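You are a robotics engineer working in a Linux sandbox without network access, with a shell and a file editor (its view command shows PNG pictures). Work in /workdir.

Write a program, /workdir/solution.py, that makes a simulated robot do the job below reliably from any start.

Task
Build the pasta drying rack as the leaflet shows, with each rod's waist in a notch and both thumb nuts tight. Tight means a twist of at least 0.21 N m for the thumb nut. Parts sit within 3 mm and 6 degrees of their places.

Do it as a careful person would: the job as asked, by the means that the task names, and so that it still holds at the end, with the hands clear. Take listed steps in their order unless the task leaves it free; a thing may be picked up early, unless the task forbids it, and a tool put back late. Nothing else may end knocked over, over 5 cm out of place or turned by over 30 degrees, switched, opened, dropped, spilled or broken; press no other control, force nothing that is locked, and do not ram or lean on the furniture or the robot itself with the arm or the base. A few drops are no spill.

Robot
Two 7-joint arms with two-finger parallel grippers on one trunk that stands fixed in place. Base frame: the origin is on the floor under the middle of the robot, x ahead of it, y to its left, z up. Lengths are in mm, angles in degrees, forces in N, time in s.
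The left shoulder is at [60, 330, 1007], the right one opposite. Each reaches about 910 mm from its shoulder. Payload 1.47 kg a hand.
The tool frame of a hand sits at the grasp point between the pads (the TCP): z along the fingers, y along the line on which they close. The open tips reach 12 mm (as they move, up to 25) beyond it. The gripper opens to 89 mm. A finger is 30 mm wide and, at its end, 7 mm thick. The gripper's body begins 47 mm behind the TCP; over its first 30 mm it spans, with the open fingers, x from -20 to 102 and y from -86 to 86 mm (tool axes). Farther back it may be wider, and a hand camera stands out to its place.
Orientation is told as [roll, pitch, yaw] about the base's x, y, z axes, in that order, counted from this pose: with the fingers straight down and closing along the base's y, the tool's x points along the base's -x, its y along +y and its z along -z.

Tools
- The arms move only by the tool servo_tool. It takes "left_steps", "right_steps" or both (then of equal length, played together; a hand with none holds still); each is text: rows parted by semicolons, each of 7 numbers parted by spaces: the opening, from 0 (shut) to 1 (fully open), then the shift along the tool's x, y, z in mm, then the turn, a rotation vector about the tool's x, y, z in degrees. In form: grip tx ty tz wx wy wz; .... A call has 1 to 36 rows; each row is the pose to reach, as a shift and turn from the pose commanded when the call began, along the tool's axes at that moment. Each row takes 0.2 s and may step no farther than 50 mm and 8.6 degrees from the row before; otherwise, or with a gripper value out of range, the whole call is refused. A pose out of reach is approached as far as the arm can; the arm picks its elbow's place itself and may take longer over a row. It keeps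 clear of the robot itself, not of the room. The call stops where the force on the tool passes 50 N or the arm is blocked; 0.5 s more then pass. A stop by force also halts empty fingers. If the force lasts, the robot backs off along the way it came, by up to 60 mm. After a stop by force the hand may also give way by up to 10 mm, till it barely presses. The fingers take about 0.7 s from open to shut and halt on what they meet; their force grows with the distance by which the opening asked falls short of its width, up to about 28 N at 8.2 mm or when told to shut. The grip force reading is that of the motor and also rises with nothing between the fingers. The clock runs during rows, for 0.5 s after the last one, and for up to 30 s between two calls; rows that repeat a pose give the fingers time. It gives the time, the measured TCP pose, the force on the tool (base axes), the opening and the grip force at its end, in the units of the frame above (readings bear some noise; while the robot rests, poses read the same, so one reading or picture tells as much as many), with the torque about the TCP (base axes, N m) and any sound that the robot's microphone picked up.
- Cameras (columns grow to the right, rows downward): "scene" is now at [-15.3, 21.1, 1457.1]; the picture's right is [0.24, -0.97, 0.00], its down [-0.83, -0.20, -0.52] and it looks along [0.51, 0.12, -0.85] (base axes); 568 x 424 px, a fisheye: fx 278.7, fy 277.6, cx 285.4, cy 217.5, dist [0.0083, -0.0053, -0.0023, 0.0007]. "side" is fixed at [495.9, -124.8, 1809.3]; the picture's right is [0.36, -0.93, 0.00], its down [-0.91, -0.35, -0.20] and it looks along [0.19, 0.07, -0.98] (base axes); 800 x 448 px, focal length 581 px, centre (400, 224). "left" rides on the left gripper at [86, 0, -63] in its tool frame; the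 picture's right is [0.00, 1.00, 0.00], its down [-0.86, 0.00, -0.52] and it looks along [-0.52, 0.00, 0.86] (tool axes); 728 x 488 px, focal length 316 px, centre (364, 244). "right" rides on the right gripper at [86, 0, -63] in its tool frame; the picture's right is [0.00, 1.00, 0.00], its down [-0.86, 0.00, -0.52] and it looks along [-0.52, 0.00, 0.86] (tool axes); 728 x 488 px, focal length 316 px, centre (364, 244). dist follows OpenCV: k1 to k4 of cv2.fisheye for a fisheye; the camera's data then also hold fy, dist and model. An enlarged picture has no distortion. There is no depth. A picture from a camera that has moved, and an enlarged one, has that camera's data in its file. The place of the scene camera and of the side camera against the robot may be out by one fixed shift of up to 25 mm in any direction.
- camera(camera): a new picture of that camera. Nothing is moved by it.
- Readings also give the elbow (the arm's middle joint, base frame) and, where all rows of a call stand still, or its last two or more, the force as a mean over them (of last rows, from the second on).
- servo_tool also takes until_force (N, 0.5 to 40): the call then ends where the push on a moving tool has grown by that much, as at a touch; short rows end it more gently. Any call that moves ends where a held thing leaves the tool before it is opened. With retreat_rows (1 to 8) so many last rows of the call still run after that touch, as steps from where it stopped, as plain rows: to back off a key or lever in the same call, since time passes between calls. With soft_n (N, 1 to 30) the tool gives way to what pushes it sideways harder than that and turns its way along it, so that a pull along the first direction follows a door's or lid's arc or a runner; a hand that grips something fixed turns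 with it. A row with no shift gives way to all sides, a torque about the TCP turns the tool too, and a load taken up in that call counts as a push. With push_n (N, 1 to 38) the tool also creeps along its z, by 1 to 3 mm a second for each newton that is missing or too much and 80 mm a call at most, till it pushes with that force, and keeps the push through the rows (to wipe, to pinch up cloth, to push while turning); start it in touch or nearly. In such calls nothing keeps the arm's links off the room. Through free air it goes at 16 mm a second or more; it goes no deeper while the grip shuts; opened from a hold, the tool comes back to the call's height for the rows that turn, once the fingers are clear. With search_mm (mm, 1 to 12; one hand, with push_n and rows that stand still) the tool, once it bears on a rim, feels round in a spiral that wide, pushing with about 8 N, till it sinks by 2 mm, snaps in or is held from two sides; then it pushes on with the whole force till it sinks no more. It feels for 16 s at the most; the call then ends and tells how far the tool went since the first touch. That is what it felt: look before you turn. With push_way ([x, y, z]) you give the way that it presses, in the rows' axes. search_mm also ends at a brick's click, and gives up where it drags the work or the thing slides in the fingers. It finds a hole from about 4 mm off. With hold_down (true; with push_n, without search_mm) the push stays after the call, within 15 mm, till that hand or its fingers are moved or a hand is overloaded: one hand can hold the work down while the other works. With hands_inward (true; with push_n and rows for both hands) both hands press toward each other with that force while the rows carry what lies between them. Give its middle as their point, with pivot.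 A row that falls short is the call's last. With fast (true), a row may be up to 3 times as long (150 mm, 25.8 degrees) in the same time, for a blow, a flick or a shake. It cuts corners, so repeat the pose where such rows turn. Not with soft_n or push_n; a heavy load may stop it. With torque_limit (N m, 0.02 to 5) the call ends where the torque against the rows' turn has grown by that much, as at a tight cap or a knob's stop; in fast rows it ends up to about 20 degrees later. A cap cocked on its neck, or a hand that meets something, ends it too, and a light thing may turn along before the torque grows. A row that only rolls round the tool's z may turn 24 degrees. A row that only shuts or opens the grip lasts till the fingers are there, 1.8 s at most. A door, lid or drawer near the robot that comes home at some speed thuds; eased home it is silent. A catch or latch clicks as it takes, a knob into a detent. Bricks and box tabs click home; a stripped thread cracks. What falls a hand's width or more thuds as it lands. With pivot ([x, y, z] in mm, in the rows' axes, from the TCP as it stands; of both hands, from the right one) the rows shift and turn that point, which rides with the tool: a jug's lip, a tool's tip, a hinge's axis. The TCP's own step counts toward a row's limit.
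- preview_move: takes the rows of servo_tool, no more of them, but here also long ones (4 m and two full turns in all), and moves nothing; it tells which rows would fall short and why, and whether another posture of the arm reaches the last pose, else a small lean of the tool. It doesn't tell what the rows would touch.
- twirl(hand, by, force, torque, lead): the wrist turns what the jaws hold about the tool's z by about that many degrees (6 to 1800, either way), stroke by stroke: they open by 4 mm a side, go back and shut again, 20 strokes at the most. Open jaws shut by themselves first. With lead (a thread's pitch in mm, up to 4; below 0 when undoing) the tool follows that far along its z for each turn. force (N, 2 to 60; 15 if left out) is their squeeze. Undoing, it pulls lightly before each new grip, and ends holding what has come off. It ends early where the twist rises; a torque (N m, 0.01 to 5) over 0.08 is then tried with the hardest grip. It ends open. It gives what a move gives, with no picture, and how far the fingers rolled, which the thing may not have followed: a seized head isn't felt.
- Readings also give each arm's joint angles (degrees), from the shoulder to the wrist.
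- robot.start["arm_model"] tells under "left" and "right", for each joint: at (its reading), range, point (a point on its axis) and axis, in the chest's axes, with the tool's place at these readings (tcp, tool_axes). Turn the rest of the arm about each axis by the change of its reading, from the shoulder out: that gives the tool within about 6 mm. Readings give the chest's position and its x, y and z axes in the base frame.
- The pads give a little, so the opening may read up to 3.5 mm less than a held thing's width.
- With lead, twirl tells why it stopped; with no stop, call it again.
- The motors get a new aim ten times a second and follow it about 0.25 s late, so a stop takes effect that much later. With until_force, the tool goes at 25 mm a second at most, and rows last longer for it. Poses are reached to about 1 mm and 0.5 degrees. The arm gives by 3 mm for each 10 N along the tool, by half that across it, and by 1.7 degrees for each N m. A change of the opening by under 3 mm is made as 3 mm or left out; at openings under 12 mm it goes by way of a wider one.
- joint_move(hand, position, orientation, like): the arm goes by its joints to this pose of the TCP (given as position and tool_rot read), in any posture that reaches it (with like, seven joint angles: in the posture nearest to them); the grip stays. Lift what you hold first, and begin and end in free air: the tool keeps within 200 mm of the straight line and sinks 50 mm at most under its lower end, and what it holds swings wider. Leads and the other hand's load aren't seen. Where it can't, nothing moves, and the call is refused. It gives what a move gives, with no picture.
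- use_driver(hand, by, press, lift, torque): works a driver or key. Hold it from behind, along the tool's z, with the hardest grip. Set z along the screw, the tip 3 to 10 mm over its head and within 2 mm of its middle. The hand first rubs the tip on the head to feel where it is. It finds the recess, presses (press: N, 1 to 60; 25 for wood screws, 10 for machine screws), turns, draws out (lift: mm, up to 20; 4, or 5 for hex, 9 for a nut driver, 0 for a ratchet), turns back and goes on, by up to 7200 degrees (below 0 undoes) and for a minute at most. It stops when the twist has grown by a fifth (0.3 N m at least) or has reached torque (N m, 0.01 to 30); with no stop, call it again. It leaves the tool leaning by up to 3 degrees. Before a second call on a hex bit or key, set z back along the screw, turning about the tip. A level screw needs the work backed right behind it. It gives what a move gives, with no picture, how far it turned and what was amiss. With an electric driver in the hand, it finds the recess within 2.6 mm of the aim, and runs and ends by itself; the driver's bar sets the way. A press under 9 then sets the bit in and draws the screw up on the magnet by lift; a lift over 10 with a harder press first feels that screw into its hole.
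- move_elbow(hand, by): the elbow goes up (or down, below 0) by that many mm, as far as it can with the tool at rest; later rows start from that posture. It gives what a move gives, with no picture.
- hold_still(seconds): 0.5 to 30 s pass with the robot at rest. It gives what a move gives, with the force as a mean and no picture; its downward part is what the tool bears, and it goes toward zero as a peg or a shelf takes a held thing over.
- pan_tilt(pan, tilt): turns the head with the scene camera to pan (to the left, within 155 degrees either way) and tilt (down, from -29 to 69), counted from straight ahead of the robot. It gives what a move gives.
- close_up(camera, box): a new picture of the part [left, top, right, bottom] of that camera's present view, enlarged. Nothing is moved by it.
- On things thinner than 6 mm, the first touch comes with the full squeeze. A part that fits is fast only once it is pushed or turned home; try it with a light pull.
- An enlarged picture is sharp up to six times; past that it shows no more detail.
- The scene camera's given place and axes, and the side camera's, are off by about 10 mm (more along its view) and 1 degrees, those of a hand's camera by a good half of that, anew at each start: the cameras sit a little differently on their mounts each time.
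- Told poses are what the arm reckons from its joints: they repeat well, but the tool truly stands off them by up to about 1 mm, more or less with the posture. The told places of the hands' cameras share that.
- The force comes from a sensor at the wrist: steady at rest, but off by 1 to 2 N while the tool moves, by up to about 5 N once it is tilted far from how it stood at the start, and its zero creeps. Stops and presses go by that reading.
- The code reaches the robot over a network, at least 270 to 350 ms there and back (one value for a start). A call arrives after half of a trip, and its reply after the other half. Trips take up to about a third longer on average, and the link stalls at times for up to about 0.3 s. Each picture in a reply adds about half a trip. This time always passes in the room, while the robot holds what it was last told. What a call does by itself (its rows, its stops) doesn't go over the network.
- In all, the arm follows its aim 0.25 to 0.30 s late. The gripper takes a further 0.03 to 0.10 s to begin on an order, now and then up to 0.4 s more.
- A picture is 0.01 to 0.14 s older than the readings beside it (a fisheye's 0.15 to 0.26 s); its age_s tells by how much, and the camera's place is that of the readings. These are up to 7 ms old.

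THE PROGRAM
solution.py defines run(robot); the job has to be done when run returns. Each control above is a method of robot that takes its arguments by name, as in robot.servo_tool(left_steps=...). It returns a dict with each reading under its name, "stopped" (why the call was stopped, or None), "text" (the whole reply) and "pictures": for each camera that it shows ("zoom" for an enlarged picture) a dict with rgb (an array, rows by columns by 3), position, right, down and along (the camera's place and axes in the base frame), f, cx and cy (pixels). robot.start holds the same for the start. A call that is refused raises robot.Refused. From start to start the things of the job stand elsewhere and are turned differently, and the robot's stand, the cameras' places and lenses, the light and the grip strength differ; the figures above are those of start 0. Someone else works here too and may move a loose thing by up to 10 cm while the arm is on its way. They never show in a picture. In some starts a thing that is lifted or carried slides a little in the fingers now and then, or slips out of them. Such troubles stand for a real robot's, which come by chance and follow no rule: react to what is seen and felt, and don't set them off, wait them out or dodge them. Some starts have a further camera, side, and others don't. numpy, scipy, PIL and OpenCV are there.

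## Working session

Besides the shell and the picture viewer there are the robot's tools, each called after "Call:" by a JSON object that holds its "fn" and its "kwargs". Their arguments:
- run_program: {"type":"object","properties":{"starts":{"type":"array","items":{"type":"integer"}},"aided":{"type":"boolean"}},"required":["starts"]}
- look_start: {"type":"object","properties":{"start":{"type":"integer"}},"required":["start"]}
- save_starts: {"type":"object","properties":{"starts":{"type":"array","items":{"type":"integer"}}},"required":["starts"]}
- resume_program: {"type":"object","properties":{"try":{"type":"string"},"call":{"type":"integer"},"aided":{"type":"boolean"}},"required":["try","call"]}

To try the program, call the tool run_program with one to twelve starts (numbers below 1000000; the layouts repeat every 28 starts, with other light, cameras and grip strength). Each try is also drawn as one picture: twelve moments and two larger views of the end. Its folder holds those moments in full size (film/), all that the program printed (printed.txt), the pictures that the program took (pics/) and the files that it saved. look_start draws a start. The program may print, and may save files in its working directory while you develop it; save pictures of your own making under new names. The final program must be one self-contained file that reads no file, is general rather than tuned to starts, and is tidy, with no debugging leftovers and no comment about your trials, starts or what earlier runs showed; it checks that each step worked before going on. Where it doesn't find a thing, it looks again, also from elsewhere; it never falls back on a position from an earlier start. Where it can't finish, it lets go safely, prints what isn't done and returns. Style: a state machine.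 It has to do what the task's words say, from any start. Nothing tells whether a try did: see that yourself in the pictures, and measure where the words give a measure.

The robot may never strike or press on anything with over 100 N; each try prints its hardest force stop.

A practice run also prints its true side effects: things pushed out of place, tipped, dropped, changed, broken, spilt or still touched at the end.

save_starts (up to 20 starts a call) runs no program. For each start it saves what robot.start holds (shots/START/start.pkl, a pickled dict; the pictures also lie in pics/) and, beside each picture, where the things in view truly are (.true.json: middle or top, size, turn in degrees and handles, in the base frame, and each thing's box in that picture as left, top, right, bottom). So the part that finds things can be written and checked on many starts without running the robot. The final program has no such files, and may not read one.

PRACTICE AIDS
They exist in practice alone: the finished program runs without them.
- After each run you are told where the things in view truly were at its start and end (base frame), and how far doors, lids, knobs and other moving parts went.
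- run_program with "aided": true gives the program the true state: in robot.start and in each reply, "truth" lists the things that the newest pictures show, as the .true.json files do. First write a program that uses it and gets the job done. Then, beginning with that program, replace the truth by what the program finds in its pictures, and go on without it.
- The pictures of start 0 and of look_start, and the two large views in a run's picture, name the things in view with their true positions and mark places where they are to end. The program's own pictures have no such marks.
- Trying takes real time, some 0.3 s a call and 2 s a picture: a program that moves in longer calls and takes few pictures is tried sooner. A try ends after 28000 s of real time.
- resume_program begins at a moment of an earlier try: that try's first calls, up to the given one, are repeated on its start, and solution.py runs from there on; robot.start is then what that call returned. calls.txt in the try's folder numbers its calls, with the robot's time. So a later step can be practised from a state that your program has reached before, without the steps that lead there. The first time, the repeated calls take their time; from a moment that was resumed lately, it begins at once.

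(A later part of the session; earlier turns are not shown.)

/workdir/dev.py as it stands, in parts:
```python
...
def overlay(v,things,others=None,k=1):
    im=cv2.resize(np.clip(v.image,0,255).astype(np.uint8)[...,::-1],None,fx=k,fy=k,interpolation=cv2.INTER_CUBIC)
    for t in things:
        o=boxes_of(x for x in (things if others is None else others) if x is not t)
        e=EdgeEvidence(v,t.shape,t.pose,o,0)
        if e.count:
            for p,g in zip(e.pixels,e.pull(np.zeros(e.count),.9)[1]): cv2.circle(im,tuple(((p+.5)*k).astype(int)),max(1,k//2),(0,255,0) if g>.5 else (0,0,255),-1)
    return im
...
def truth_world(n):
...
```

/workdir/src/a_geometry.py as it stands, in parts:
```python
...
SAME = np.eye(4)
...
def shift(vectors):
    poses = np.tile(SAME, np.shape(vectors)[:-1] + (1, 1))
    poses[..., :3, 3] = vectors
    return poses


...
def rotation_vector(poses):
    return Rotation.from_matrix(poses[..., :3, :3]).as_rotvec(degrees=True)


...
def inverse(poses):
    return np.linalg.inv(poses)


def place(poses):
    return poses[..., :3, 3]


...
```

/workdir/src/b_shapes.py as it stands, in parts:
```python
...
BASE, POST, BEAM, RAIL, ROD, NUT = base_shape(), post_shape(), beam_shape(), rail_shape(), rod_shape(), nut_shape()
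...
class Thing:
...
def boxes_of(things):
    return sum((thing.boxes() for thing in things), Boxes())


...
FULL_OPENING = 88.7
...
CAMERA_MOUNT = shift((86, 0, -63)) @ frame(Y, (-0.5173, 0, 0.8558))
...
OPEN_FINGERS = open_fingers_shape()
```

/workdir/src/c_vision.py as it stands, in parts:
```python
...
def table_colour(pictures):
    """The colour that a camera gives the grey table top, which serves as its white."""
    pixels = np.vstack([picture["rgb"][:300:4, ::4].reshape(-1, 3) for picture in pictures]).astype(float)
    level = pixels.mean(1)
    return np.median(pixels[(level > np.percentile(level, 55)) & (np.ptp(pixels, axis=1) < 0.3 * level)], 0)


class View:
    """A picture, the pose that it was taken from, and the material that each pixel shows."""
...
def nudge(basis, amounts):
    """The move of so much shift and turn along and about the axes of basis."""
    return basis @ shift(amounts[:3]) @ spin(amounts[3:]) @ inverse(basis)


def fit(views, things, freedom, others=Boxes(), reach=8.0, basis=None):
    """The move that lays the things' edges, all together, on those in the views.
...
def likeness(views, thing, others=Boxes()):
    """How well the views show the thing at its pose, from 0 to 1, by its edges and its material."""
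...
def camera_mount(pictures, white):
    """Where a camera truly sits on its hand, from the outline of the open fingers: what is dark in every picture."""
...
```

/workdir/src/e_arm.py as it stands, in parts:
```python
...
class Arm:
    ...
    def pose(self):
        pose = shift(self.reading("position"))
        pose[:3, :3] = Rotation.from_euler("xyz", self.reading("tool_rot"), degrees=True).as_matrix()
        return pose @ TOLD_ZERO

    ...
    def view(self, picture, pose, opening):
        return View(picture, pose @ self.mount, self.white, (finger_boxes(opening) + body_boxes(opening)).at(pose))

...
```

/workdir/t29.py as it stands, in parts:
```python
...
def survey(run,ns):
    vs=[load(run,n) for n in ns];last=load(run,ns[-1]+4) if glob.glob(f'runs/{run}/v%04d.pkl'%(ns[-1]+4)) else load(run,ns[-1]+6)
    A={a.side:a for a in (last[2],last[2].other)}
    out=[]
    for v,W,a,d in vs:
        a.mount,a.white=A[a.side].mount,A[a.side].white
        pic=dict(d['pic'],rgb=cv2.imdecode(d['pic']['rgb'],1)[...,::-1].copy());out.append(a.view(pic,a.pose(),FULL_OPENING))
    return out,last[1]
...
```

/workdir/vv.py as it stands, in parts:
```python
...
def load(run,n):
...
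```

```bash
cd /workdir && cat dev.py | head -60; cat t29.py; ls runs/032_start41 | head -20
```

```text
import pickle,sys,glob,time,json
for f in sorted(glob.glob('/workdir/src/[a-h]_*.py')): exec(compile(open(f).read(),f,'exec'))
def told_pose(read,h):
    T=shift(read[h+'_position']);T[:3,:3]=Rotation.from_euler('xyz',read[h+'_tool_rot'],degrees=True).as_matrix();return T@np.diag([-1.,1.,-1.,1.])
SH={'pasta rack base':BASE,'square post':POST,'notched beam':BEAM,'clamp rail':RAIL,'drying rod':ROD,'thumb nut':NUT,'rack rod board':ROD_BOARD,'rack frame board':FRAME_BOARD}
def truth_pose(t):
    yaw=t['yaw']+(90 if t['name'] in('square post','drying rod','rack rod board','rack frame board') else 0)
    T=shift(t['centre'])@turn(Z,yaw)
    if 'board' in t['name']:T[2,3]=746
    if t['name']=='thumb nut':T[2,3]+=2
    return T@shift((-20,0,0)) if t['name']=='square post' else T
def overlay(v,things,others=None,k=1):
    im=cv2.resize(np.clip(v.image,0,255).astype(np.uint8)[...,::-1],None,fx=k,fy=k,interpolation=cv2.INTER_CUBIC)
    for t in things:
        o=boxes_of(x for x in (things if others is None else others) if x is not t)
        e=EdgeEvidence(v,t.shape,t.pose,o,0)
        if e.count:
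            for p,g in zip(e.pixels,e.pull(np.zeros(e.count),.9)[1]): cv2.circle(im,tuple(((p+.5)*k).astype(int)),max(1,k//2),(0,255,0) if g>.5 else (0,0,255),-1)
    return im
def grid(ims,cols):
    ims=list(ims);ims+=[np.zeros_like(ims[0])]*(-len(ims)%cols)
    return np.vstack([np.hstack(ims[i:i+cols]) for i in range(0,len(ims),cols)])
def pp(T): return '%s x%s z%s'%(place(T).round(1),axis(T,0).round(3),axis(T,2).round(3))
np.set_printoptions(suppress=True,linewidth=200)
def truth_world(n):
    T={}
    for f in glob.glob(f'/workdir/shots/{n}/pics/*.true.json'):
        for t in json.load(open(f))['things']:T[t['name'],tuple(t['centre'])]=t
    W=World()
    for t in T.values():
        s=SH.get(t['name'])
        if s is BASE:
            P=truth_pose(t);W.base=Thing(BASE,P@turn(Z,0 if P[1,0]>0 else 180))
        elif s in (POST,BEAM,RAIL,ROD): W.loose.append(Thing(s,truth_pose(t)))
        elif s is NUT:
            P=shift(t['centre'])@turn(Z,-90)@turn(Y,t['tilt'])@shift((0,0,2));W.loose.append(Thing(s,tidied(NUT,P)))
    b=[t for t in W.loose if t.shape is BEAM][0].pose;rods=[t.pose for t in W.loose if t.shape is ROD]
    f=b@shift((0,-104,0));f[2,3]=746;r=rods[0].copy();r[:3,3]=np.mean([place(x) for x in rods],0);r[2,3]=746
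    W.boards=[Thing(FRAME_BOARD,f),Thing(ROD_BOARD,r)]
    P=Chart.POINTS;W.room=np.maximum(np.minimum(np.minimum(P[...,0]-528,900-P[...,0]),np.minimum(P[...,1]-f[1,3]+330,r[1,3]+190-P[...,1])),0).astype(np.float32)
    return W
class FakeLink:
    def __init__(s):
        s.readings={'chest position':[0,0,1007],**{h+k:[0,0,0] for h in('left','right') for k in('_position','_tool_rot')}}
    def put(s,arm,T,j7=None):
        s.readings[arm.side+'_position']=place(T).copy();s.readings[arm.side+'_tool_rot']=Rotation.from_matrix((T@TOLD_ZERO)[:3,:3]).as_euler('xyz',degrees=True)
        s.readings[arm.side+'_joint angles']=arm.mirror*np.r_[0,0,0,0,0,30,Posture(arm.shoulder,T[None]).roll[0]];s.readings.setdefault(arm.side+'_gripper_width',40.)
def fake_arms(W):
    L=FakeLink();A=[Arm(L,W,s) for s in('right','left')];A[0].other,A[1].other=A[1],A[0]
    for a in A:L.put(a,a.homes()[0])
    return L,A
from vv import *
def survey(run,ns):
    vs=[load(run,n) for n in ns];last=load(run,ns[-1]+4) if glob.glob(f'runs/{run}/v%04d.pkl'%(ns[-1]+4)) else load(run,ns[-1]+6)
    A={a.side:a for a in (last[2],last[2].other)}
    out=[]
    for v,W,a,d in vs:
        a.mount,a.white=A[a.side].mount,A[a.side].white
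        pic=dict(d['pic'],rgb=cv2.imdecode(d['pic']['rgb'],1)[...,::-1].copy());out.append(a.view(pic,a.pose(),FULL_OPENING))
    return out,last[1]
if __name__=='__main__':
    ims=[]
    for run in ('022_start27','022_start0'):
        views,W=survey(run,(6,10,14,20,24));ch=Chart(views)
        val,sh=ch.layer('brass',758)
        ims.append(cv2.resize(cv2.cvtColor((val[::-1,::-1]*255).astype(np.uint8),8),(1456,511)))
        ims.append(np.hstack([np.clip(v.image,0,255).astype(np.uint8)[...,::-1] for v in views[:2]])[:330])
    cv2.imwrite('v/o.png',np.vstack(ims))
calls.txt
film
film.png
log.txt
pics
printed.txt
room.pkl
s0002.pkl
s0024.pkl
s0044.pkl
s0080.pkl
s0120.pkl
s0168.pkl
s0187.pkl
s0189.pkl
s0243.pkl
s0298.pkl
s0353.pkl
s0408.pkl
s0463.pkl
```

```bash
cd /workdir && cat > t44.py <<'E'
from vv import *
for run in sorted(glob.glob('runs/03[12]_start*')):
    f=sorted(glob.glob(run+'/s0*.pkl'))[1]
    st=pickle.load(open(f,'rb'))['state']
    print(run[5:].ljust(13),*['%s %s'%(place(inverse(CAMERA_MOUNT)@a['mount']).round(1),rotation_vector(inverse(CAMERA_MOUNT)@a['mount']).round(2)) for a in st['arms']],[a['white'].round() for a in st['arms']])
E
python3 t44.py; python3 vv.py 032_start41 20 24 208 212
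```

```text
031_start29   [-2.9 -7.  -0.4] [-0.1   0.15  0.24] [ 5.2  0.7 -5.2] [-0.21  0.4   0.45] [array([178., 170., 153.]), array([203., 190., 167.])]
031_start33   [-5.2 -2.9 -2.6] [ 0.59 -0.65 -0.42] [-0.4 -5.2  4.9] [-0.18  0.73 -0.41] [array([182., 179., 166.]), array([200., 196., 185.])]
031_start37   [ 1.5 -1.8 -7.5] [ 0.12  0.27 -0.41] [ 4.5 -0.5  4. ] [1.11 0.43 0.76] [array([178., 176., 160.]), array([195., 193., 177.])]
031_start40   [-1.3  5.4  1.5] [ 0.5  -0.05  0.16] [-2.2 -0.7 -1.2] [-0.43  0.05  0.06] [array([172., 172., 161.]), array([191., 192., 175.])]
031_start51   [ 0.8 -4.3  5.7] [ 0.94 -0.1   0.28] [2.  0.7 0.1] [0.01 0.05 0.82] [array([161., 159., 148.]), array([207., 210., 197.])]
031_start55   [ 1.7 -1.6 -6.5] [ 0.19 -0.16 -0.17] [  0.   -7.8 -11.1] [0.23 0.36 0.19] [array([152., 149., 138.]), array([200., 193., 180.])]
032_start31   [-0.7  0.6 -5.3] [0.25 0.42 0.  ] [ 3.   2.6 -2.7] [0.   0.02 0.05] [array([185., 181., 155.]), array([187., 184., 163.])]
032_start34   [2.7 4.8 1.4] [ 0.21  0.41 -0.03] [-0.6  2.4 -8.5] [ 0.14 -0.23  0.13] [array([173., 172., 153.]), array([176., 172., 152.])]
032_start35   [-1.5  1.7  5.2] [ 0.56 -0.05  0.06] [ 5.1 -2.   9.9] [ 0.09 -0.15  0.04] [array([208., 201., 180.]), array([185., 182., 165.])]
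032_start40   [-1.3  5.5  1.5] [ 0.51 -0.06  0.16] [-2.8 -0.8 -1.2] [-0.51  0.26 -0.07] [array([172., 173., 162.]), array([189., 188., 172.])]
032_start41   [12.2  3.9  5.3] [ 0.54 -0.86 -0.37] [ -8.1  -3.5 -10.2] [ 0.25 -0.54 -0.38] [array([179., 178., 160.]), array([188., 172., 152.])]
032_start42   [ -1.1   5.2 -14.7] [-0.41  0.01  0.28] [ 4.   5.7 13.5] [ 0.65 -0.1  -0.36] [array([149., 162., 157.]), array([183., 180., 163.])]
032_start43   [ 4.3 -3.2 -3.9] [ 1.01 -0.53 -0.53] [1.4 7.3 0.7] [ 0.12  0.66 -0.28] [array([162., 159., 144.]), array([205., 200., 181.])]
032_start45   [ 2.4  6.6 -1.4] [ 0.86  0.2  -0.33] [4.5 3.2 5.4] [0.19 1.1  0.17] [array([178., 170., 153.]), array([185., 185., 172.])]
032_start48   [ 5.9  4.6 -5.2] [0.38 0.11 0.24] [  1.5   2.8 -14.6] [0.16 0.07 0.31] [array([152., 155., 140.]), array([202., 211., 196.])]
032_start49   [-3.   4.5 -4.6] [ 0.09 -0.55 -0.45] [-0.4  1.8 -6.4] [-0.24  0.16 -0.03] [array([157., 158., 148.]), array([173., 171., 156.])]
032_start50   [-1.4  1.3 -7.6] [-0.5   0.33  0.23] [5.9 1.1 4.4] [-0.08 -0.14 -0.52] [array([162., 163., 147.]), array([175., 180., 167.])]
032_start53   [ 1.5 -6.8  5.9] [-0.13 -0.09  0.04] [ 3.7 -1.  -3.7] [0.46 0.35 0.48] [array([151., 150., 140.]), array([172., 173., 156.])]
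```

View /workdir/v/o.png

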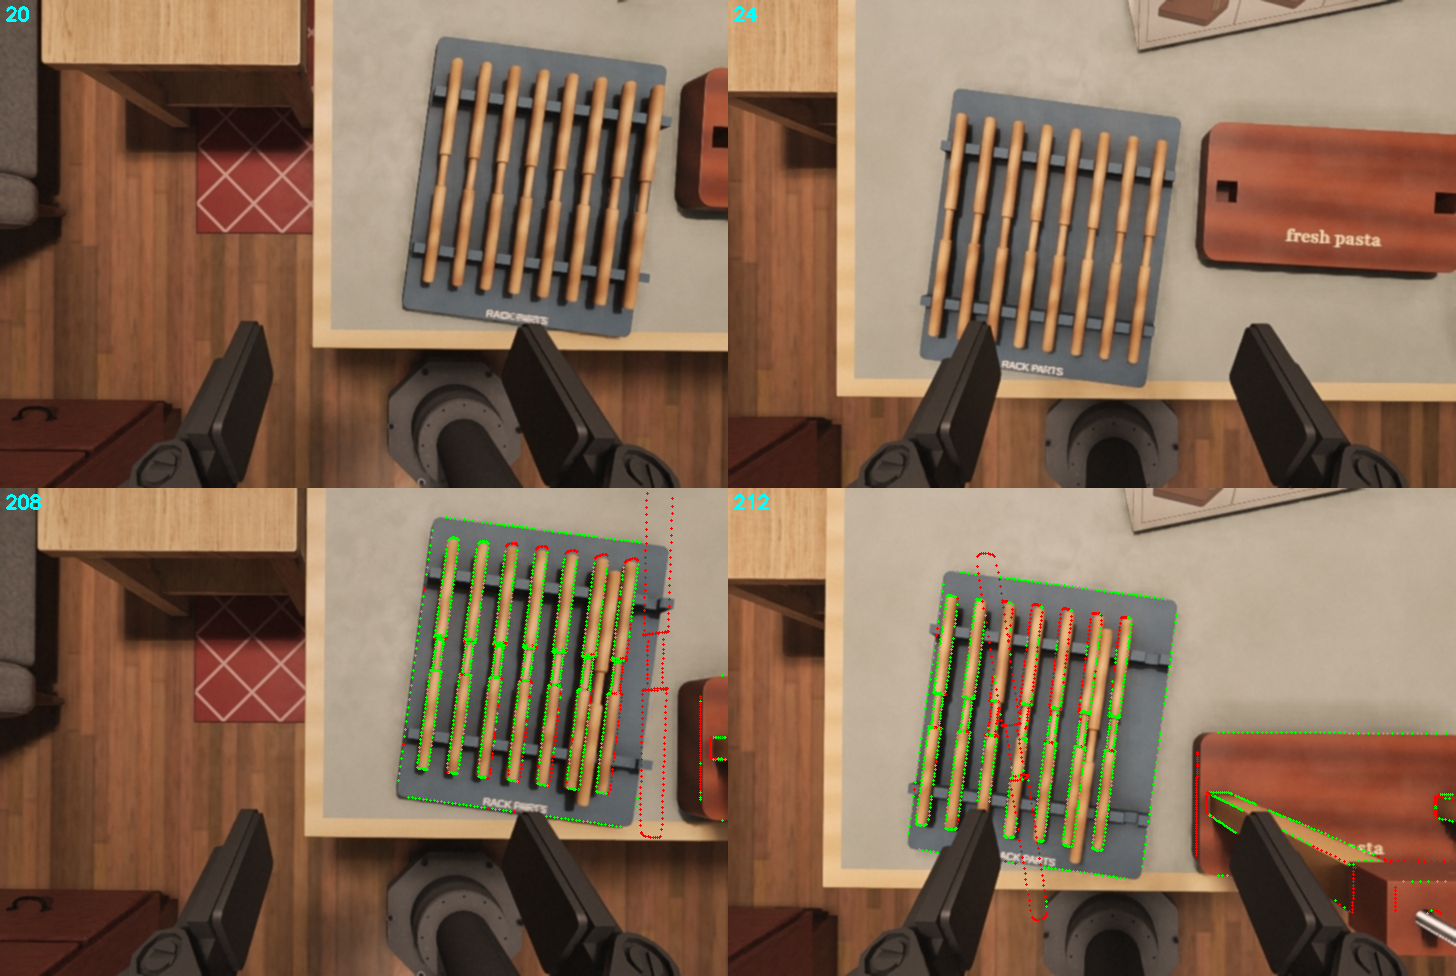

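Call:
{"fn": "save_starts", "kwargs": {"starts": [41,42,40,48,35,45]}}

```text
shots/41: start.pkl, pics/000_scene.true.json, pics/000_right.true.json, pics/000_left.true.json, pics/000_side.true.json
shots/42: start.pkl, pics/000_scene.true.json, pics/000_right.true.json, pics/000_left.true.json, pics/000_side.true.json
shots/40: start.pkl, pics/000_scene.true.json, pics/000_right.true.json, pics/000_left.true.json, pics/000_side.true.json
shots/48: start.pkl, pics/000_scene.true.json, pics/000_right.true.json, pics/000_left.true.json, pics/000_side.true.json
shots/35: start.pkl, pics/000_scene.true.json, pics/000_right.true.json, pics/000_left.true.json, pics/000_side.true.json
shots/45: start.pkl, pics/000_scene.true.json, pics/000_right.true.json, pics/000_left.true.json, pics/000_side.true.json
```

```bash
cd /workdir && cat > t45.py <<'E'
from vv import *
def raw(run,n):
    v,W,a,d=load(run,n);return dict(d['pic'],rgb=cv2.imdecode(d['pic']['rgb'],1)[...,::-1].copy()),a
if __name__=='__main__':
    run=sys.argv[1];ims=[]
    for ns in ((6,10,14),(20,24)):
        pics=[raw(run,n)[0] for n in ns];white=table_colour(pics)
        m=camera_mount(pics,white);print(place(inverse(CAMERA_MOUNT)@m).round(1),rotation_vector(inverse(CAMERA_MOUNT)@m).round(2),pics[0]['f'],pics[0]['cx'],pics[0]['cy'])
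        v=View(dict(pics[0],rgb=np.max([p['rgb'] for p in pics],0)),m,white)
        im=overlay(v,[Thing(OPEN_FINGERS,SAME)],k=4)[1200:,500:2500];ims.append(im)
    cv2.imwrite('v/o.png',np.vstack(ims))
E
python3 t45.py 032_start41
```

```text
[12.1  3.7  5.3] [ 0.38 -0.78 -0.38] 315.9 364.0 244.0
[ -8.2  -3.5 -10.2] [ 0.27 -0.53 -0.38] 315.9 364.0 244.0
```

View /workdir/v/o.png

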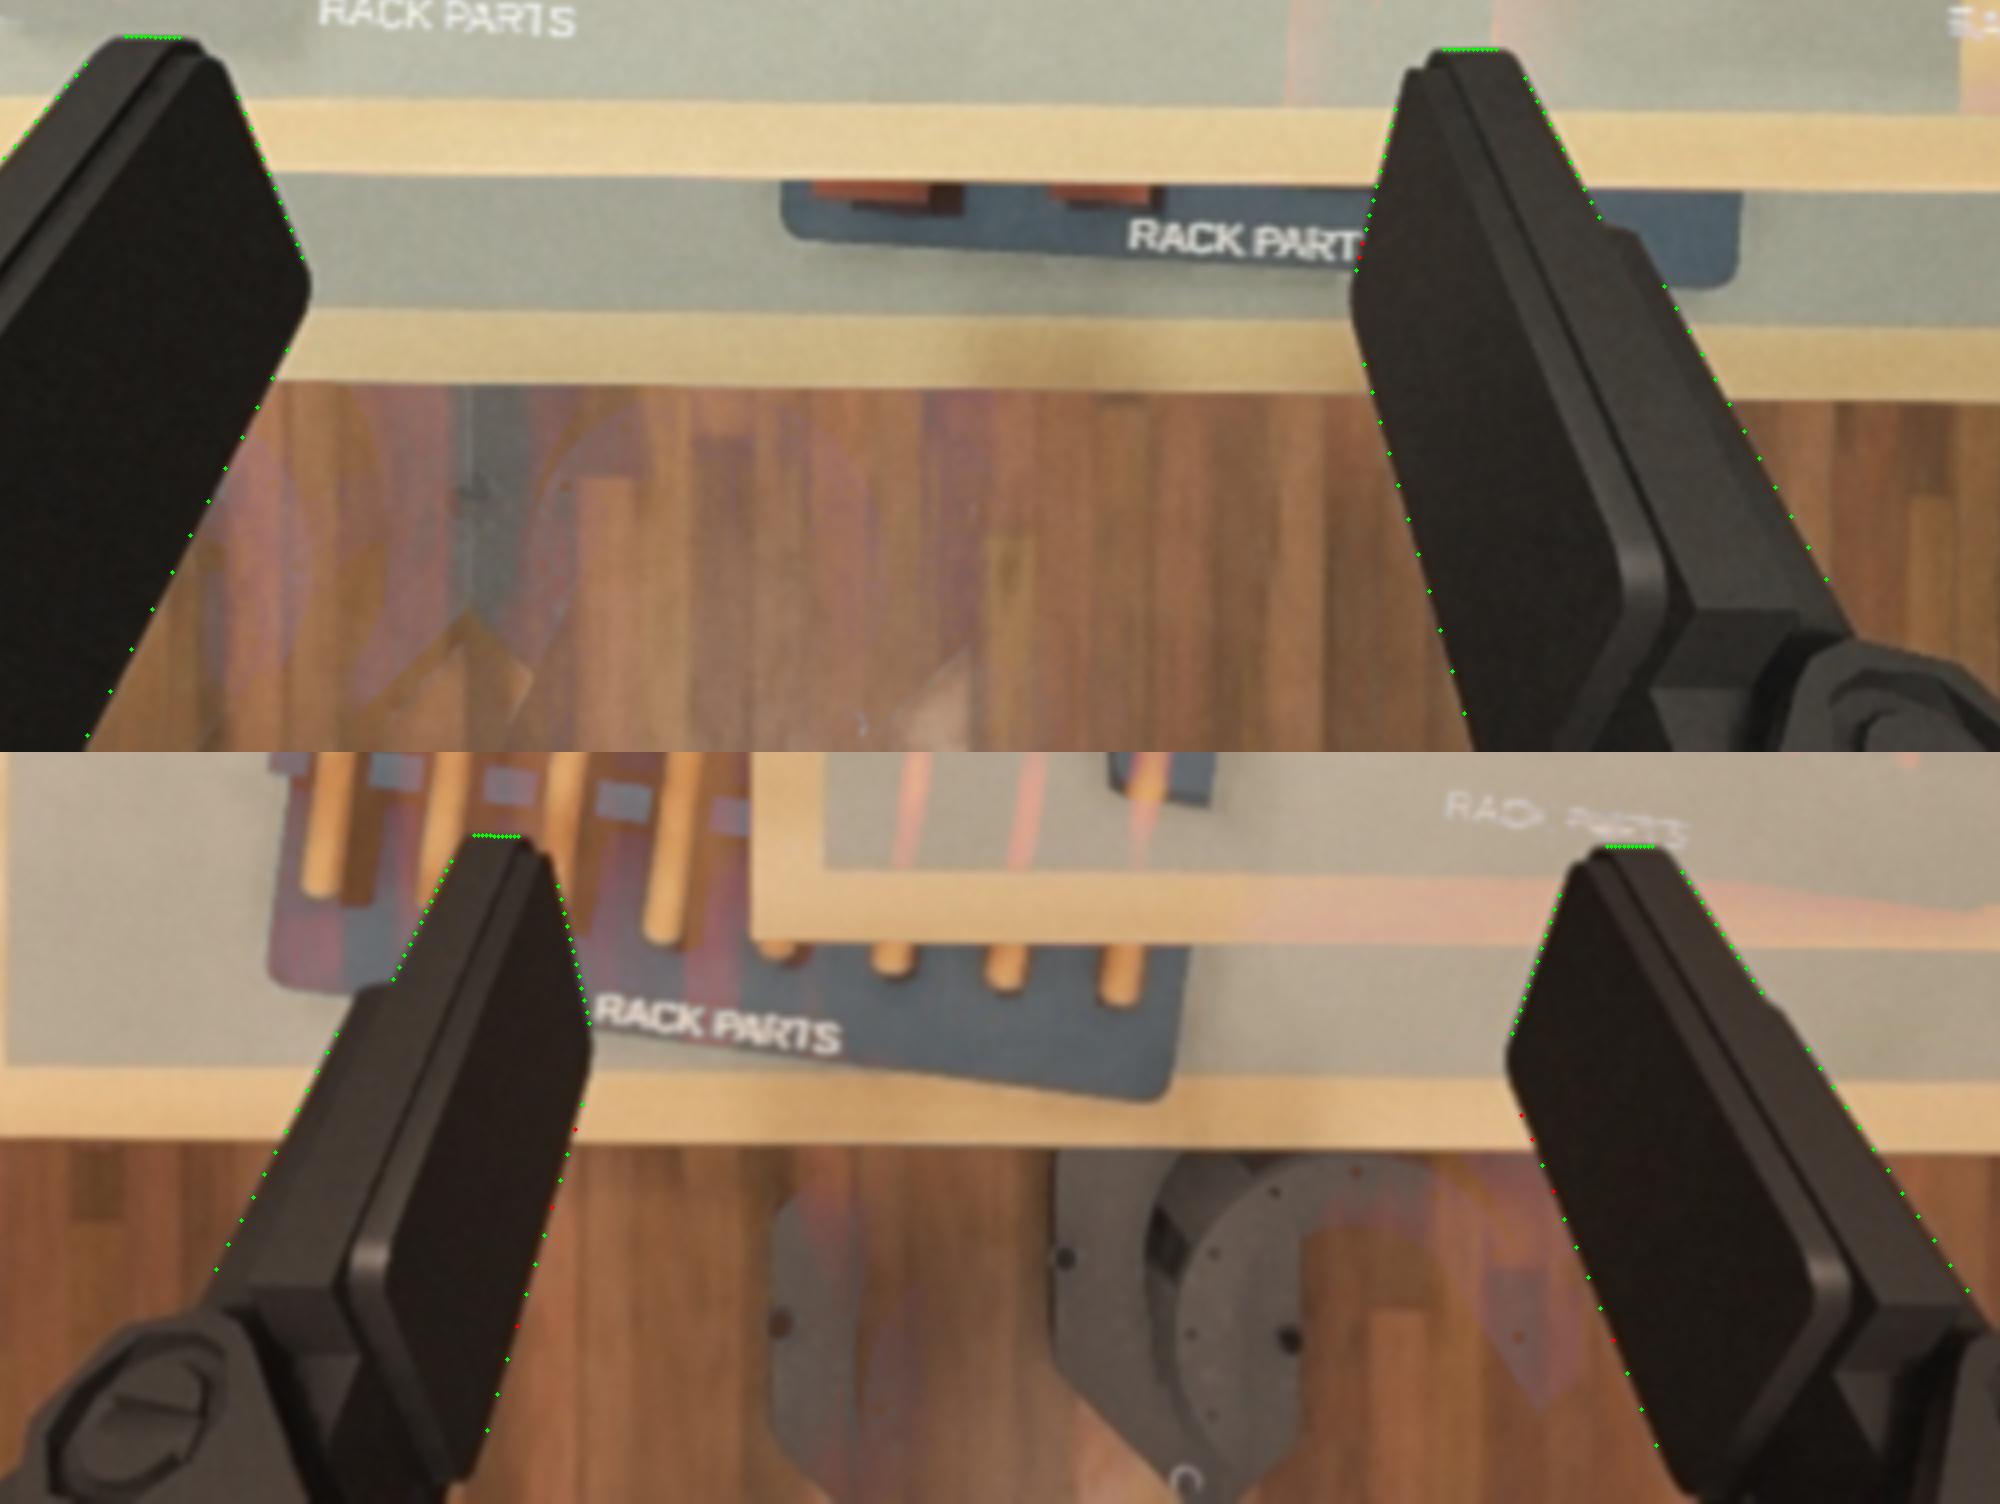

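```bash
cd /workdir && cat > t46.py <<'E'
from vv import *
from t29 import survey
for run in sys.argv[1:]:
    n=int(run.split('start')[1]);k=n if glob.glob(f'shots/{n}/pics') else n%28
    ns=sorted(int(f[-8:-4]) for f in glob.glob(f'runs/{run}/v*.pkl'))[:5]
    views,W=survey(run,ns);T=truth_world(k)
    th=[T.base]+[t for t in T.loose if t.shape is not NUT]
    print(run,k)
    for v,i in zip(views,ns):
        mv=fit([v],th,(1,1,1,2,2,2),reach=6,basis=v.pose)
        e=inverse(v.pose)@inverse(mv)@v.pose
        print('  ',i,place(e).round(1),rotation_vector(e).round(2),np.round([likeness([v],Thing(t.shape,mv@t.pose),boxes_of(x for x in th if x is not t)) for t in th],1))
E
python3 t46.py 032_start41 032_start42 032_start40 032_start48 032_start35 032_start45
```

```text
032_start41 41
   6 [-1.3 -0.7  0.9] [-0.61  0.52 -0.18] [0.9 0.9 1.  0.9 0.9 0.  0.  0.  0.  0.  0.  0.  0. ]
   10 [-0.6 -1.   1.4] [-0.77  0.36 -0.3 ] [0.9 1.  1.  0.9 1.  0.  0.  0.  0.  0.  0.  0.  0. ]
   14 [ 0.2 -1.8  1.2] [-0.93  0.28 -0.12] [1.  0.9 0.9 0.9 0.9 0.  0.8 0.9 0.9 0.9 0.9 0.9 0.9]
   20 [-0.3  0.  -0.5] [-0.02  0.05 -0.21] [0.9 0.  0.  0.  0.  0.9 0.9 0.9 0.9 0.9 0.9 0.8 0.8]
   24 [-0.   0.2  0.1] [ 0.08  0.12 -0.12] [0.9 0.  0.  0.  0.  0.9 0.9 0.9 0.9 0.9 0.9 0.9 0.9]
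032_start42 42
   6 [-0.2 -0.6  0.1] [-0.03 -0.03 -0.02] [0.9 0.9 0.8 0.8 0.9 0.  0.  0.  0.  0.  0.  0.  0. ]
   10 [ 0.6 -0.6  0.3] [-0.1  -0.13  0.07] [1.  0.9 1.  0.9 1.  0.  0.  0.  0.  0.  0.  0.  0. ]
   14 [ 0.8 -0.6  0.7] [-0.06 -0.12  0.11] [0.9 0.9 0.9 0.9 0.8 0.  0.8 0.8 0.8 0.8 0.8 0.8 0.9]
   20 [ 0.3 -0.6  0.6] [-0.88 -0.02 -0.12] [0.8 0.  0.  0.  0.  0.9 0.9 0.9 0.9 0.8 0.8 0.7 0.7]
   24 [-0.3  0.1  1.4] [-0.75  0.18 -0.04] [0.9 0.  0.  0.  0.  0.9 0.9 0.9 0.9 0.9 0.9 0.9 0.9]
032_start40 40
   6 [-0.3 -0.1  0.2] [ 0.23  0.09 -0.31] [1.  0.9 0.9 0.9 1.  0.  0.  0.  0.  0.  0.  0.  0. ]
   10 [ 0.  -0.1  0.2] [ 0.12 -0.05 -0.28] [0.9 0.9 1.  0.9 1.  0.  0.  0.  0.  0.  0.  0.  0. ]
   14 [ 0.5 -0.4  0.5] [-0.03 -0.06 -0.07] [1.  1.  1.  0.9 0.9 0.  0.  0.  0.9 0.9 0.9 0.9 1. ]
   20 [ 0.3 -0.2  0.1] [-0.11 -0.26 -0.01] [1.  0.  0.  0.  0.  1.  1.  1.  0.9 0.9 0.9 0.9 0.9]
   24 [0.8 0.4 1. ] [ 0.04 -0.34 -0.02] [1.  0.  0.  0.9 0.  0.9 1.  0.9 0.9 1.  1.  1.  0.9]
032_start48 48
   6 [ 0.1 -0.2  0.1] [-0.06  0.04 -0.05] [1.  0.9 0.9 0.8 0.9 0.  0.  0.  0.  0.  0.  0.  0. ]
   10 [-0.1 -0.   0.4] [0.01 0.04 0.01] [1.  0.8 0.9 0.8 1.  0.  0.  0.  0.  0.  0.  0.  0. ]
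   14 [ 0.1 -1.   0.5] [-0.14  0.03  0.08] [0.9 0.9 0.9 0.9 1.  0.  0.  0.8 0.8 0.8 0.9 0.9 0.9]
   20 [-0.4  0.5  0.2] [ 0.16 -0.01  0.2 ] [1.  0.  0.  0.  0.  1.  1.  1.  1.  0.9 0.9 0.9 0.9]
   24 [ 0.2 -0.9  0.5] [-0.12  0.02  0.12] [1.  0.  0.  1.  0.  0.9 0.9 0.9 1.  0.9 1.  1.  1. ]
032_start35 35
   6 [-0.2 -0.5  0.2] [-0.23 -0.13  0.18] [0.9 0.9 1.  0.9 1.  0.  0.  0.  0.  0.  0.  0.  0. ]
   10 [-0.4  0.3  0.1] [ 0.04 -0.03  0.02] [1. 1. 1. 1. 1. 0. 0. 0. 0. 0. 0. 0. 0.]
   14 [-0.6  0.   0.2] [0.04 0.13 0.02] [1.  0.9 0.9 0.9 0.9 0.  0.9 0.9 0.9 0.9 0.9 0.9 0.9]
   20 [ 0.1 -0.2 -0.1] [ 0.03 -0.22  0.12] [0.9 0.  0.  0.  0.  1.  0.9 0.9 0.9 0.9 0.9 0.8 0.9]
   24 [-0.  -0.8  0.6] [-0.06 -0.02 -0.03] [1.  0.  0.  0.  0.  0.9 0.9 0.9 0.9 0.9 0.9 0.9 0.9]
032_start45 45
   6 [ 0.1 -0.1  0.6] [-0.02 -0.03 -0.03] [1.  0.9 0.9 0.9 1.  0.  0.  0.  0.  0.  0.  0.  0. ]
   10 [ 0.2 -0.   0.7] [-0.06 -0.08 -0.08] [1.  0.9 1.  0.9 1.  0.  0.  0.  0.  0.  0.  0.  0. ]
   14 [ 0.1 -0.3  1. ] [-0.12 -0.12  0.  ] [1.  0.9 1.  0.9 0.9 0.  0.  0.  0.7 0.9 0.9 0.9 0.9]
   20 [ 0.7 -0.4  0.1] [-0.19 -0.23 -0.  ] [0.9 0.  0.  0.  0.  1.  0.9 0.9 0.9 0.9 0.9 0.8 0.8]
   24 [0.4 0.3 1.4] [ 0.01 -0.1  -0.  ] [0.9 0.  0.  0.9 0.  0.9 0.9 0.9 0.9 0.9 0.9 0.9 1. ]
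```

```bash
cd /workdir && cat > t47.py <<'E'
# true mounts for all logged first surveys -> mounts.pkl
from vv import *
from t45 import raw
out={}
PIV=shift((0,0,0))
for run in sorted(glob.glob('runs/0[123]*_start*')):
    run=run[5:];n=int(run.split('start')[1])
    ns=sorted(int(f[-8:-4]) for f in glob.glob(f'runs/{run}/v*.pkl'))[:5]
    if len(ns)<5 or ns[0]>8 or any(k[0]==n for k in out): continue
    T=truth_world(n%28);th=[T.base]+[t for t in T.loose if t.shape is not NUT]
    R=[raw(run,i) for i in ns]
    for side in('right','left'):
        S=[r for r in R if r[1].side==side];pics=[r[0] for r in S]
        if not pics: continue
        white=table_colour(pics);m0=camera_mount(pics,white);m=m0.copy()
        for it in range(2):
            rs=[]
            for p,a in S:
                a.mount,a.white=m,white;v=a.view(p,a.pose(),FULL_OPENING)
                piv=v.pose.copy();piv[:3,3]=place(a.pose())
                mv=fit([v],th,(.3,.3,.8,2,2,2),reach=6 if it==0 else 2,basis=piv)
                rs.append(rotation_vector(inverse(piv)@inverse(mv)@piv))
            B=m.copy();B[:3,3]=0;m=nudge(B,np.r_[0,0,0,np.mean(rs,0)])@m
        e=rotation_vector(inverse(m0)@m);d=inverse(CAMERA_MOUNT)@m
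        print(run,side[0],place(d).round(1),rotation_vector(d).round(2),'err',e.round(2),'spread',np.std(rs,0).round(2),flush=True)
        out[n,side]=dict(true=m,fit=m0,white=white,pic=dict(pics[0],rgb=np.max([p['rgb'] for p in pics],0)))
pickle.dump(out,open('mounts.pkl','wb'))
E
timeout 570 python3 t47.py
```

```text
011_start2 r [ 2.9  5.3 -8.1] [-0.46  0.5   0.61] err [ 0.07  0.2  -0.03] spread [0.03 0.13 0.06]
011_start2 l [-5.5 -4.5 -9.6] [ 0.09  0.09 -0.3 ] err [ 0.03 -0.08 -0.11] spread [0.08 0.02 0.05]
019_start0 r [ 1.5  3.1 -0.2] [-0.2   0.09  0.53] err [-0.03  0.06  0.03] spread [0.04 0.02 0.02]
019_start0 l [ 6.2 -0.1  0.7] [ 0.   -0.21  0.14] err [ 0.08 -0.02 -0.15] spread [0.04 0.   0.08]
019_start10 r [-2.4  0.2 -5.8] [-0.24  0.49 -0.2 ] err [-0.28 -0.03  0.19] spread [0.1  0.01 0.12]
019_start10 l [-0.6  0.4 -9.3] [ 0.26  0.23 -0.13] err [ 0.27 -0.11 -0.05] spread [0.02 0.03 0.01]
019_start19 r [-4.2 -8.3  1.1] [ 0.42 -0.45 -0.57] err [-0.26  0.05  0.12] spread [0.04 0.01 0.01]
019_start19 l [-1.9 -7.5  2. ] [-0.04 -0.26  0.13] err [-0.04 -0.02 -0.03] spread [0.04 0.05 0.09]
019_start24 r [-1.9 -2.6 -6.7] [0.36 0.89 0.02] err [-0.    0.13  0.  ] spread [0.02 0.01 0.02]
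019_start24 l [ 3.6 -2.4 -7.1] [-0.53 -0.03  0.21] err [-0.05  0.05  0.07] spread [0.02 0.01 0.03]
019_start26 r [-2.9  1.1 -5.7] [ 0.48 -0.66 -0.5 ] err [-0.14 -0.05  0.06] spread [0.03 0.01 0.05]
019_start26 l [ 4.7  1.3 -9.3] [ 0.35  0.26 -0.66] err [-0.36  0.   -0.03] spread [0.   0.08 0.02]
019_start8 r [-2.5  3.5 -4.4] [ 0.08 -0.59  0.18] err [-0.09  0.12 -0.16] spread [0.09 0.09 0.09]
019_start8 l [-6.4  0.7 -3.3] [ 0.66  0.59 -0.19] err [ 0.24 -0.05  0.11] spread [0.   0.04 0.04]
022_start11 r [  3.    1.2 -10.3] [-0.43 -0.35  0.08] err [-0.04 -0.04  0.08] spread [0.09 0.02 0.09]
022_start11 l [ 0.9  1.  -7.3] [ 0.63 -0.19 -0.28] err [-0.1  -0.14 -0.09] spread [0.04 0.05 0.01]
022_start16 r [ 0.3  1.  -5.9] [ 0.23 -0.07 -0.43] err [ 0.11 -0.19  0.03] spread [0.03 0.03 0.09]
022_start16 l [-4.8 -0.9 -3. ] [-0.6   0.17 -0.33] err [-0.3  -0.22 -0.08] spread [0.01 0.09 0.14]
022_start27 r [3.2 3.4 1.7] [-0.12  0.03 -0.31] err [-0.07  0.01 -0.16] spread [0.14 0.01 0.06]
022_start27 l [-4.8 -5.9 12.5] [-0.12 -0.01  0.45] err [-0.19 -0.04  0.07] spread [0.14 0.02 0.13]
024_start28 r [-0.6  1.7 -2.5] [ 0.17  0.81 -0.22] err [-0.02  0.1  -0.05] spread [0.02 0.04 0.05]
024_start28 l [-1.5  4.7  0.7] [-0.55  0.13  0.07] err [-0.05 -0.12 -0.1 ] spread [0.   0.   0.08]
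024_start36 r [-1.4  2.3 -4.7] [0.08 0.25 0.13] err [-0.03  0.16 -0.2 ] spread [0.11 0.03 0.09]
024_start36 l [-2.   0.5  6.6] [-0.48 -0.23  0.23] err [-0.05 -0.47  0.32] spread [0.01 0.03 0.03]
024_start38 r [ 1.6  0.6 -2.1] [-0.13  0.   -0.13] err [-0.32  0.06 -0.02] spread [0.1  0.11 0.06]
024_start38 l [ 0.4 -3.6  3.3] [ 0.12 -0.3  -0.18] err [-0.03 -0.1  -0.12] spread [0.03 0.05 0.05]
024_start47 r [-1.1  2.1 -8.9] [0.73 0.31 0.25] err [0.05 0.19 0.08] spread [0.07 0.05 0.01]
024_start47 l [-0.8  4.6 -1.6] [ 0.41  0.01 -0.08] err [-0.15 -0.05  0.07] spread [0.01 0.   0.07]
024_start52 r [-0.   1.4 -4.9] [ 0.11  0.31 -0.69] err [-0.06 -0.01  0.08] spread [0.03 0.02 0.04]
024_start52 l [-0.  -2.7  1.6] [ 0.68 -0.2  -0.47] err [-0.1   0.05 -0.13] spread [0.04 0.04 0.03]
024_start54 r [  2.   -3.6 -13.7] [ 0.36 -0.18 -0.19] err [-0.15  0.03 -0.03] spread [0.03 0.06 0.04]
024_start54 l [-1.5  3.4 -2.9] [ 0.45 -0.23 -0.25] err [-0.04  0.11 -0.27] spread [0.05 0.03 0.  ]
028_start32 r [ 3.4 -5.3  3.6] [ 0.21 -0.17 -0.15] err [-0.05  0.21 -0.19] spread [0.07 0.07 0.06]
028_start32 l [  1.7   3.3 -14.2] [-0.34  0.32 -0.09] err [ 0.02 -0.08 -0.18] spread [0.11 0.07 0.05]
028_start39 r [-2.7 -1.2 -1. ] [-0.04 -0.49  0.27] err [0.03 0.05 0.13] spread [0.16 0.03 0.08]
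028_start39 l [-0.9  2.5 -2.5] [-0.45  0.11 -0.12] err [-0.07  0.05  0.05] spread [0.   0.11 0.02]
028_start44 r [ 8.4 -4.2 -6.7] [-0.39  0.18 -0.17] err [-0.16 -0.16  0.03] spread [0.02 0.08 0.02]
028_start44 l [  1.1   2.  -11. ] [ 0.45 -0.42 -0.09] err [0.12 0.02 0.1 ] spread [0.04 0.09 0.08]
028_start46 r [ 4.2  3.6 -0.6] [-0.13 -0.49  0.33] err [-0.07 -0.17  0.12] spread [0.06 0.08 0.06]
028_start46 l [-1.3 -6.3  3.8] [ 0.1  -0.07 -0.13] err [-0.17 -0.08  0.03] spread [0.04 0.02 0.08]
028_start64 r [4.4 1.8 5. ] [0.27 0.18 0.05] err [-0.09 -0.09 -0.23] spread [0.14 0.04 0.11]
028_start64 l [-4.1  4.6 -1.1] [ 0.33  0.28 -0.41] err [ 0.1  -0.03  0.03] spread [0.03 0.07 0.03]
028_start82 r [-4.7  1.  -2.6] [ 0.18 -0.63 -0.91] err [-0.15  0.13 -0.05] spread [0.05 0.03 0.  ]
028_start82 l [2.4 5.7 3.2] [ 0.11  0.13 -0.42] err [-0.25 -0.13 -0.16] spread [0.02 0.08 0.04]
031_start29 r [-3.  -7.2 -0.3] [-0.18  0.16  0.24] err [-0.1   0.02  0.  ] spread [0.05 0.05 0.05]
031_start29 l [ 5.1  0.7 -5.2] [-0.2   0.4   0.36] err [-0.    0.02 -0.09] spread [0.02 0.07 0.03]
031_start33 r [-5.4 -3.  -2.6] [ 0.56 -0.57 -0.48] err [-0.04  0.09 -0.06] spread [0.06 0.02 0.01]
031_start33 l [-0.3 -5.7  5.2] [-0.48  0.66 -0.46] err [-0.3  -0.06 -0.04] spread [0.04 0.07 0.02]
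031_start37 r [ 1.4 -1.6 -7.6] [ 0.23  0.33 -0.37] err [0.12 0.07 0.04] spread [0.05 0.03 0.02]
031_start37 l [ 4.4 -0.8  4.2] [0.91 0.47 0.65] err [-0.22  0.06 -0.12] spread [0.03 0.   0.09]
031_start40 r [-1.5  5.7  1.4] [ 0.67 -0.01  0.05] err [ 0.17  0.04 -0.11] spread [0.14 0.05 0.05]
031_start40 l [-2.1 -1.  -1.1] [-0.6  -0.06 -0.07] err [-0.16 -0.12 -0.13] spread [0.05 0.03 0.03]
031_start51 r [ 0.8 -4.5  5.8] [ 0.81 -0.03  0.35] err [-0.12  0.08  0.06] spread [0.07 0.04 0.05]
031_start51 l [2.  0.6 0.1] [-0.03  0.14  0.99] err [-0.1   0.11  0.18] spread [0.13 0.15 0.05]
031_start55 r [ 1.2 -1.6 -6.5] [ 0.19  0.08 -0.27] err [ 0.    0.24 -0.1 ] spread [0.08 0.06 0.1 ]
031_start55 l [  0.3  -7.8 -11.1] [0.24 0.23 0.27] err [ 0.   -0.13  0.09] spread [0.12 0.07 0.1 ]
032_start31 r [-0.6  0.4 -5.3] [0.14 0.43 0.17] err [-0.12  0.    0.16] spread [0.05 0.01 0.02]
032_start31 l [ 3.3  2.7 -2.7] [ 0.06 -0.09  0.11] err [ 0.04 -0.11  0.06] spread [0.1  0.05 0.07]
032_start34 r [2.8 4.7 1.5] [ 0.17  0.37 -0.01] err [-0.04 -0.03  0.01] spread [0.05 0.03 0.04]
032_start34 l [-0.1  2.5 -8.6] [ 0.19 -0.46  0.18] err [ 0.04 -0.22  0.05] spread [0.08 0.12 0.06]
032_start35 r [-1.3  1.6  5.3] [ 0.5  -0.12  0.13] err [-0.06 -0.06  0.06] spread [0.13 0.13 0.08]
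032_start35 l [ 5.4 -1.9  9.8] [ 0.15 -0.3   0.07] err [ 0.06 -0.15  0.04] spread [0.01 0.12 0.06]
032_start41 r [11.4  2.6  5.7] [-0.27 -0.44 -0.59] err [-0.66  0.34 -0.2 ] spread [0.1  0.07 0.08]
032_start41 l [ -8.5  -3.4 -10.2] [ 0.28 -0.42 -0.54] err [ 0.01  0.11 -0.16] spread [0.05 0.05 0.05]
032_start42 r [ -0.8   5.2 -14.7] [-0.41 -0.07  0.35] err [-0.01 -0.08  0.07] spread [0.03 0.01 0.04]
032_start42 l [ 3.8  4.2 14.1] [-0.36  0.02 -0.42] err [-1.01  0.11 -0.06] spread [0.   0.07 0.01]
032_start43 r [ 4.5 -3.5 -3.8] [ 0.83 -0.59 -0.41] err [-0.16 -0.06  0.12] spread [0.04 0.03 0.01]
032_start43 l [1.3 7.3 0.7] [ 0.11  0.73 -0.26] err [-0.03  0.08  0.02] spread [0.03 0.04 0.07]
032_start45 r [ 2.5  6.4 -1.4] [ 0.78  0.13 -0.37] err [-0.07 -0.07 -0.04] spread [0.04 0.05 0.03]
032_start45 l [4.8 3.  5.5] [0.09 0.96 0.18] err [-0.12 -0.16  0.02] spread [0.07 0.05 0.  ]
032_start48 r [ 5.8  4.5 -5.2] [0.36 0.16 0.26] err [-0.03  0.02  0.03] spread [0.03 0.01 0.05]
032_start48 l [  1.7   2.9 -14.7] [0.22 0.03 0.48] err [ 0.04 -0.03  0.16] spread [0.09 0.06 0.03]
032_start49 r [-3.   4.4 -4.6] [ 0.03 -0.55 -0.35] err [-0.08  0.    0.09] spread [0.04 0.04 0.02]
032_start49 l [-0.4  1.7 -6.3] [-0.32  0.13 -0.08] err [-0.05 -0.02 -0.05] spread [0.09 0.03 0.08]
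032_start50 r [-1.4  1.4 -7.6] [-0.44  0.34  0.29] err [0.07 0.   0.06] spread [0.06 0.05 0.05]
032_start50 l [6.3 1.1 4.4] [-0.08 -0.3  -0.45] err [-0.02 -0.15  0.06] spread [0.03 0.04 0.04]
032_start53 r [ 1.4 -7.   6. ] [-0.28  0.08  0.25] err [-0.16  0.18  0.21] spread [0.15 0.04 0.08]
032_start53 l [ 3.5 -0.8 -3.8] [0.57 0.49 0.5 ] err [0.12 0.16 0.02] spread [0.07 0.   0.  ]
```

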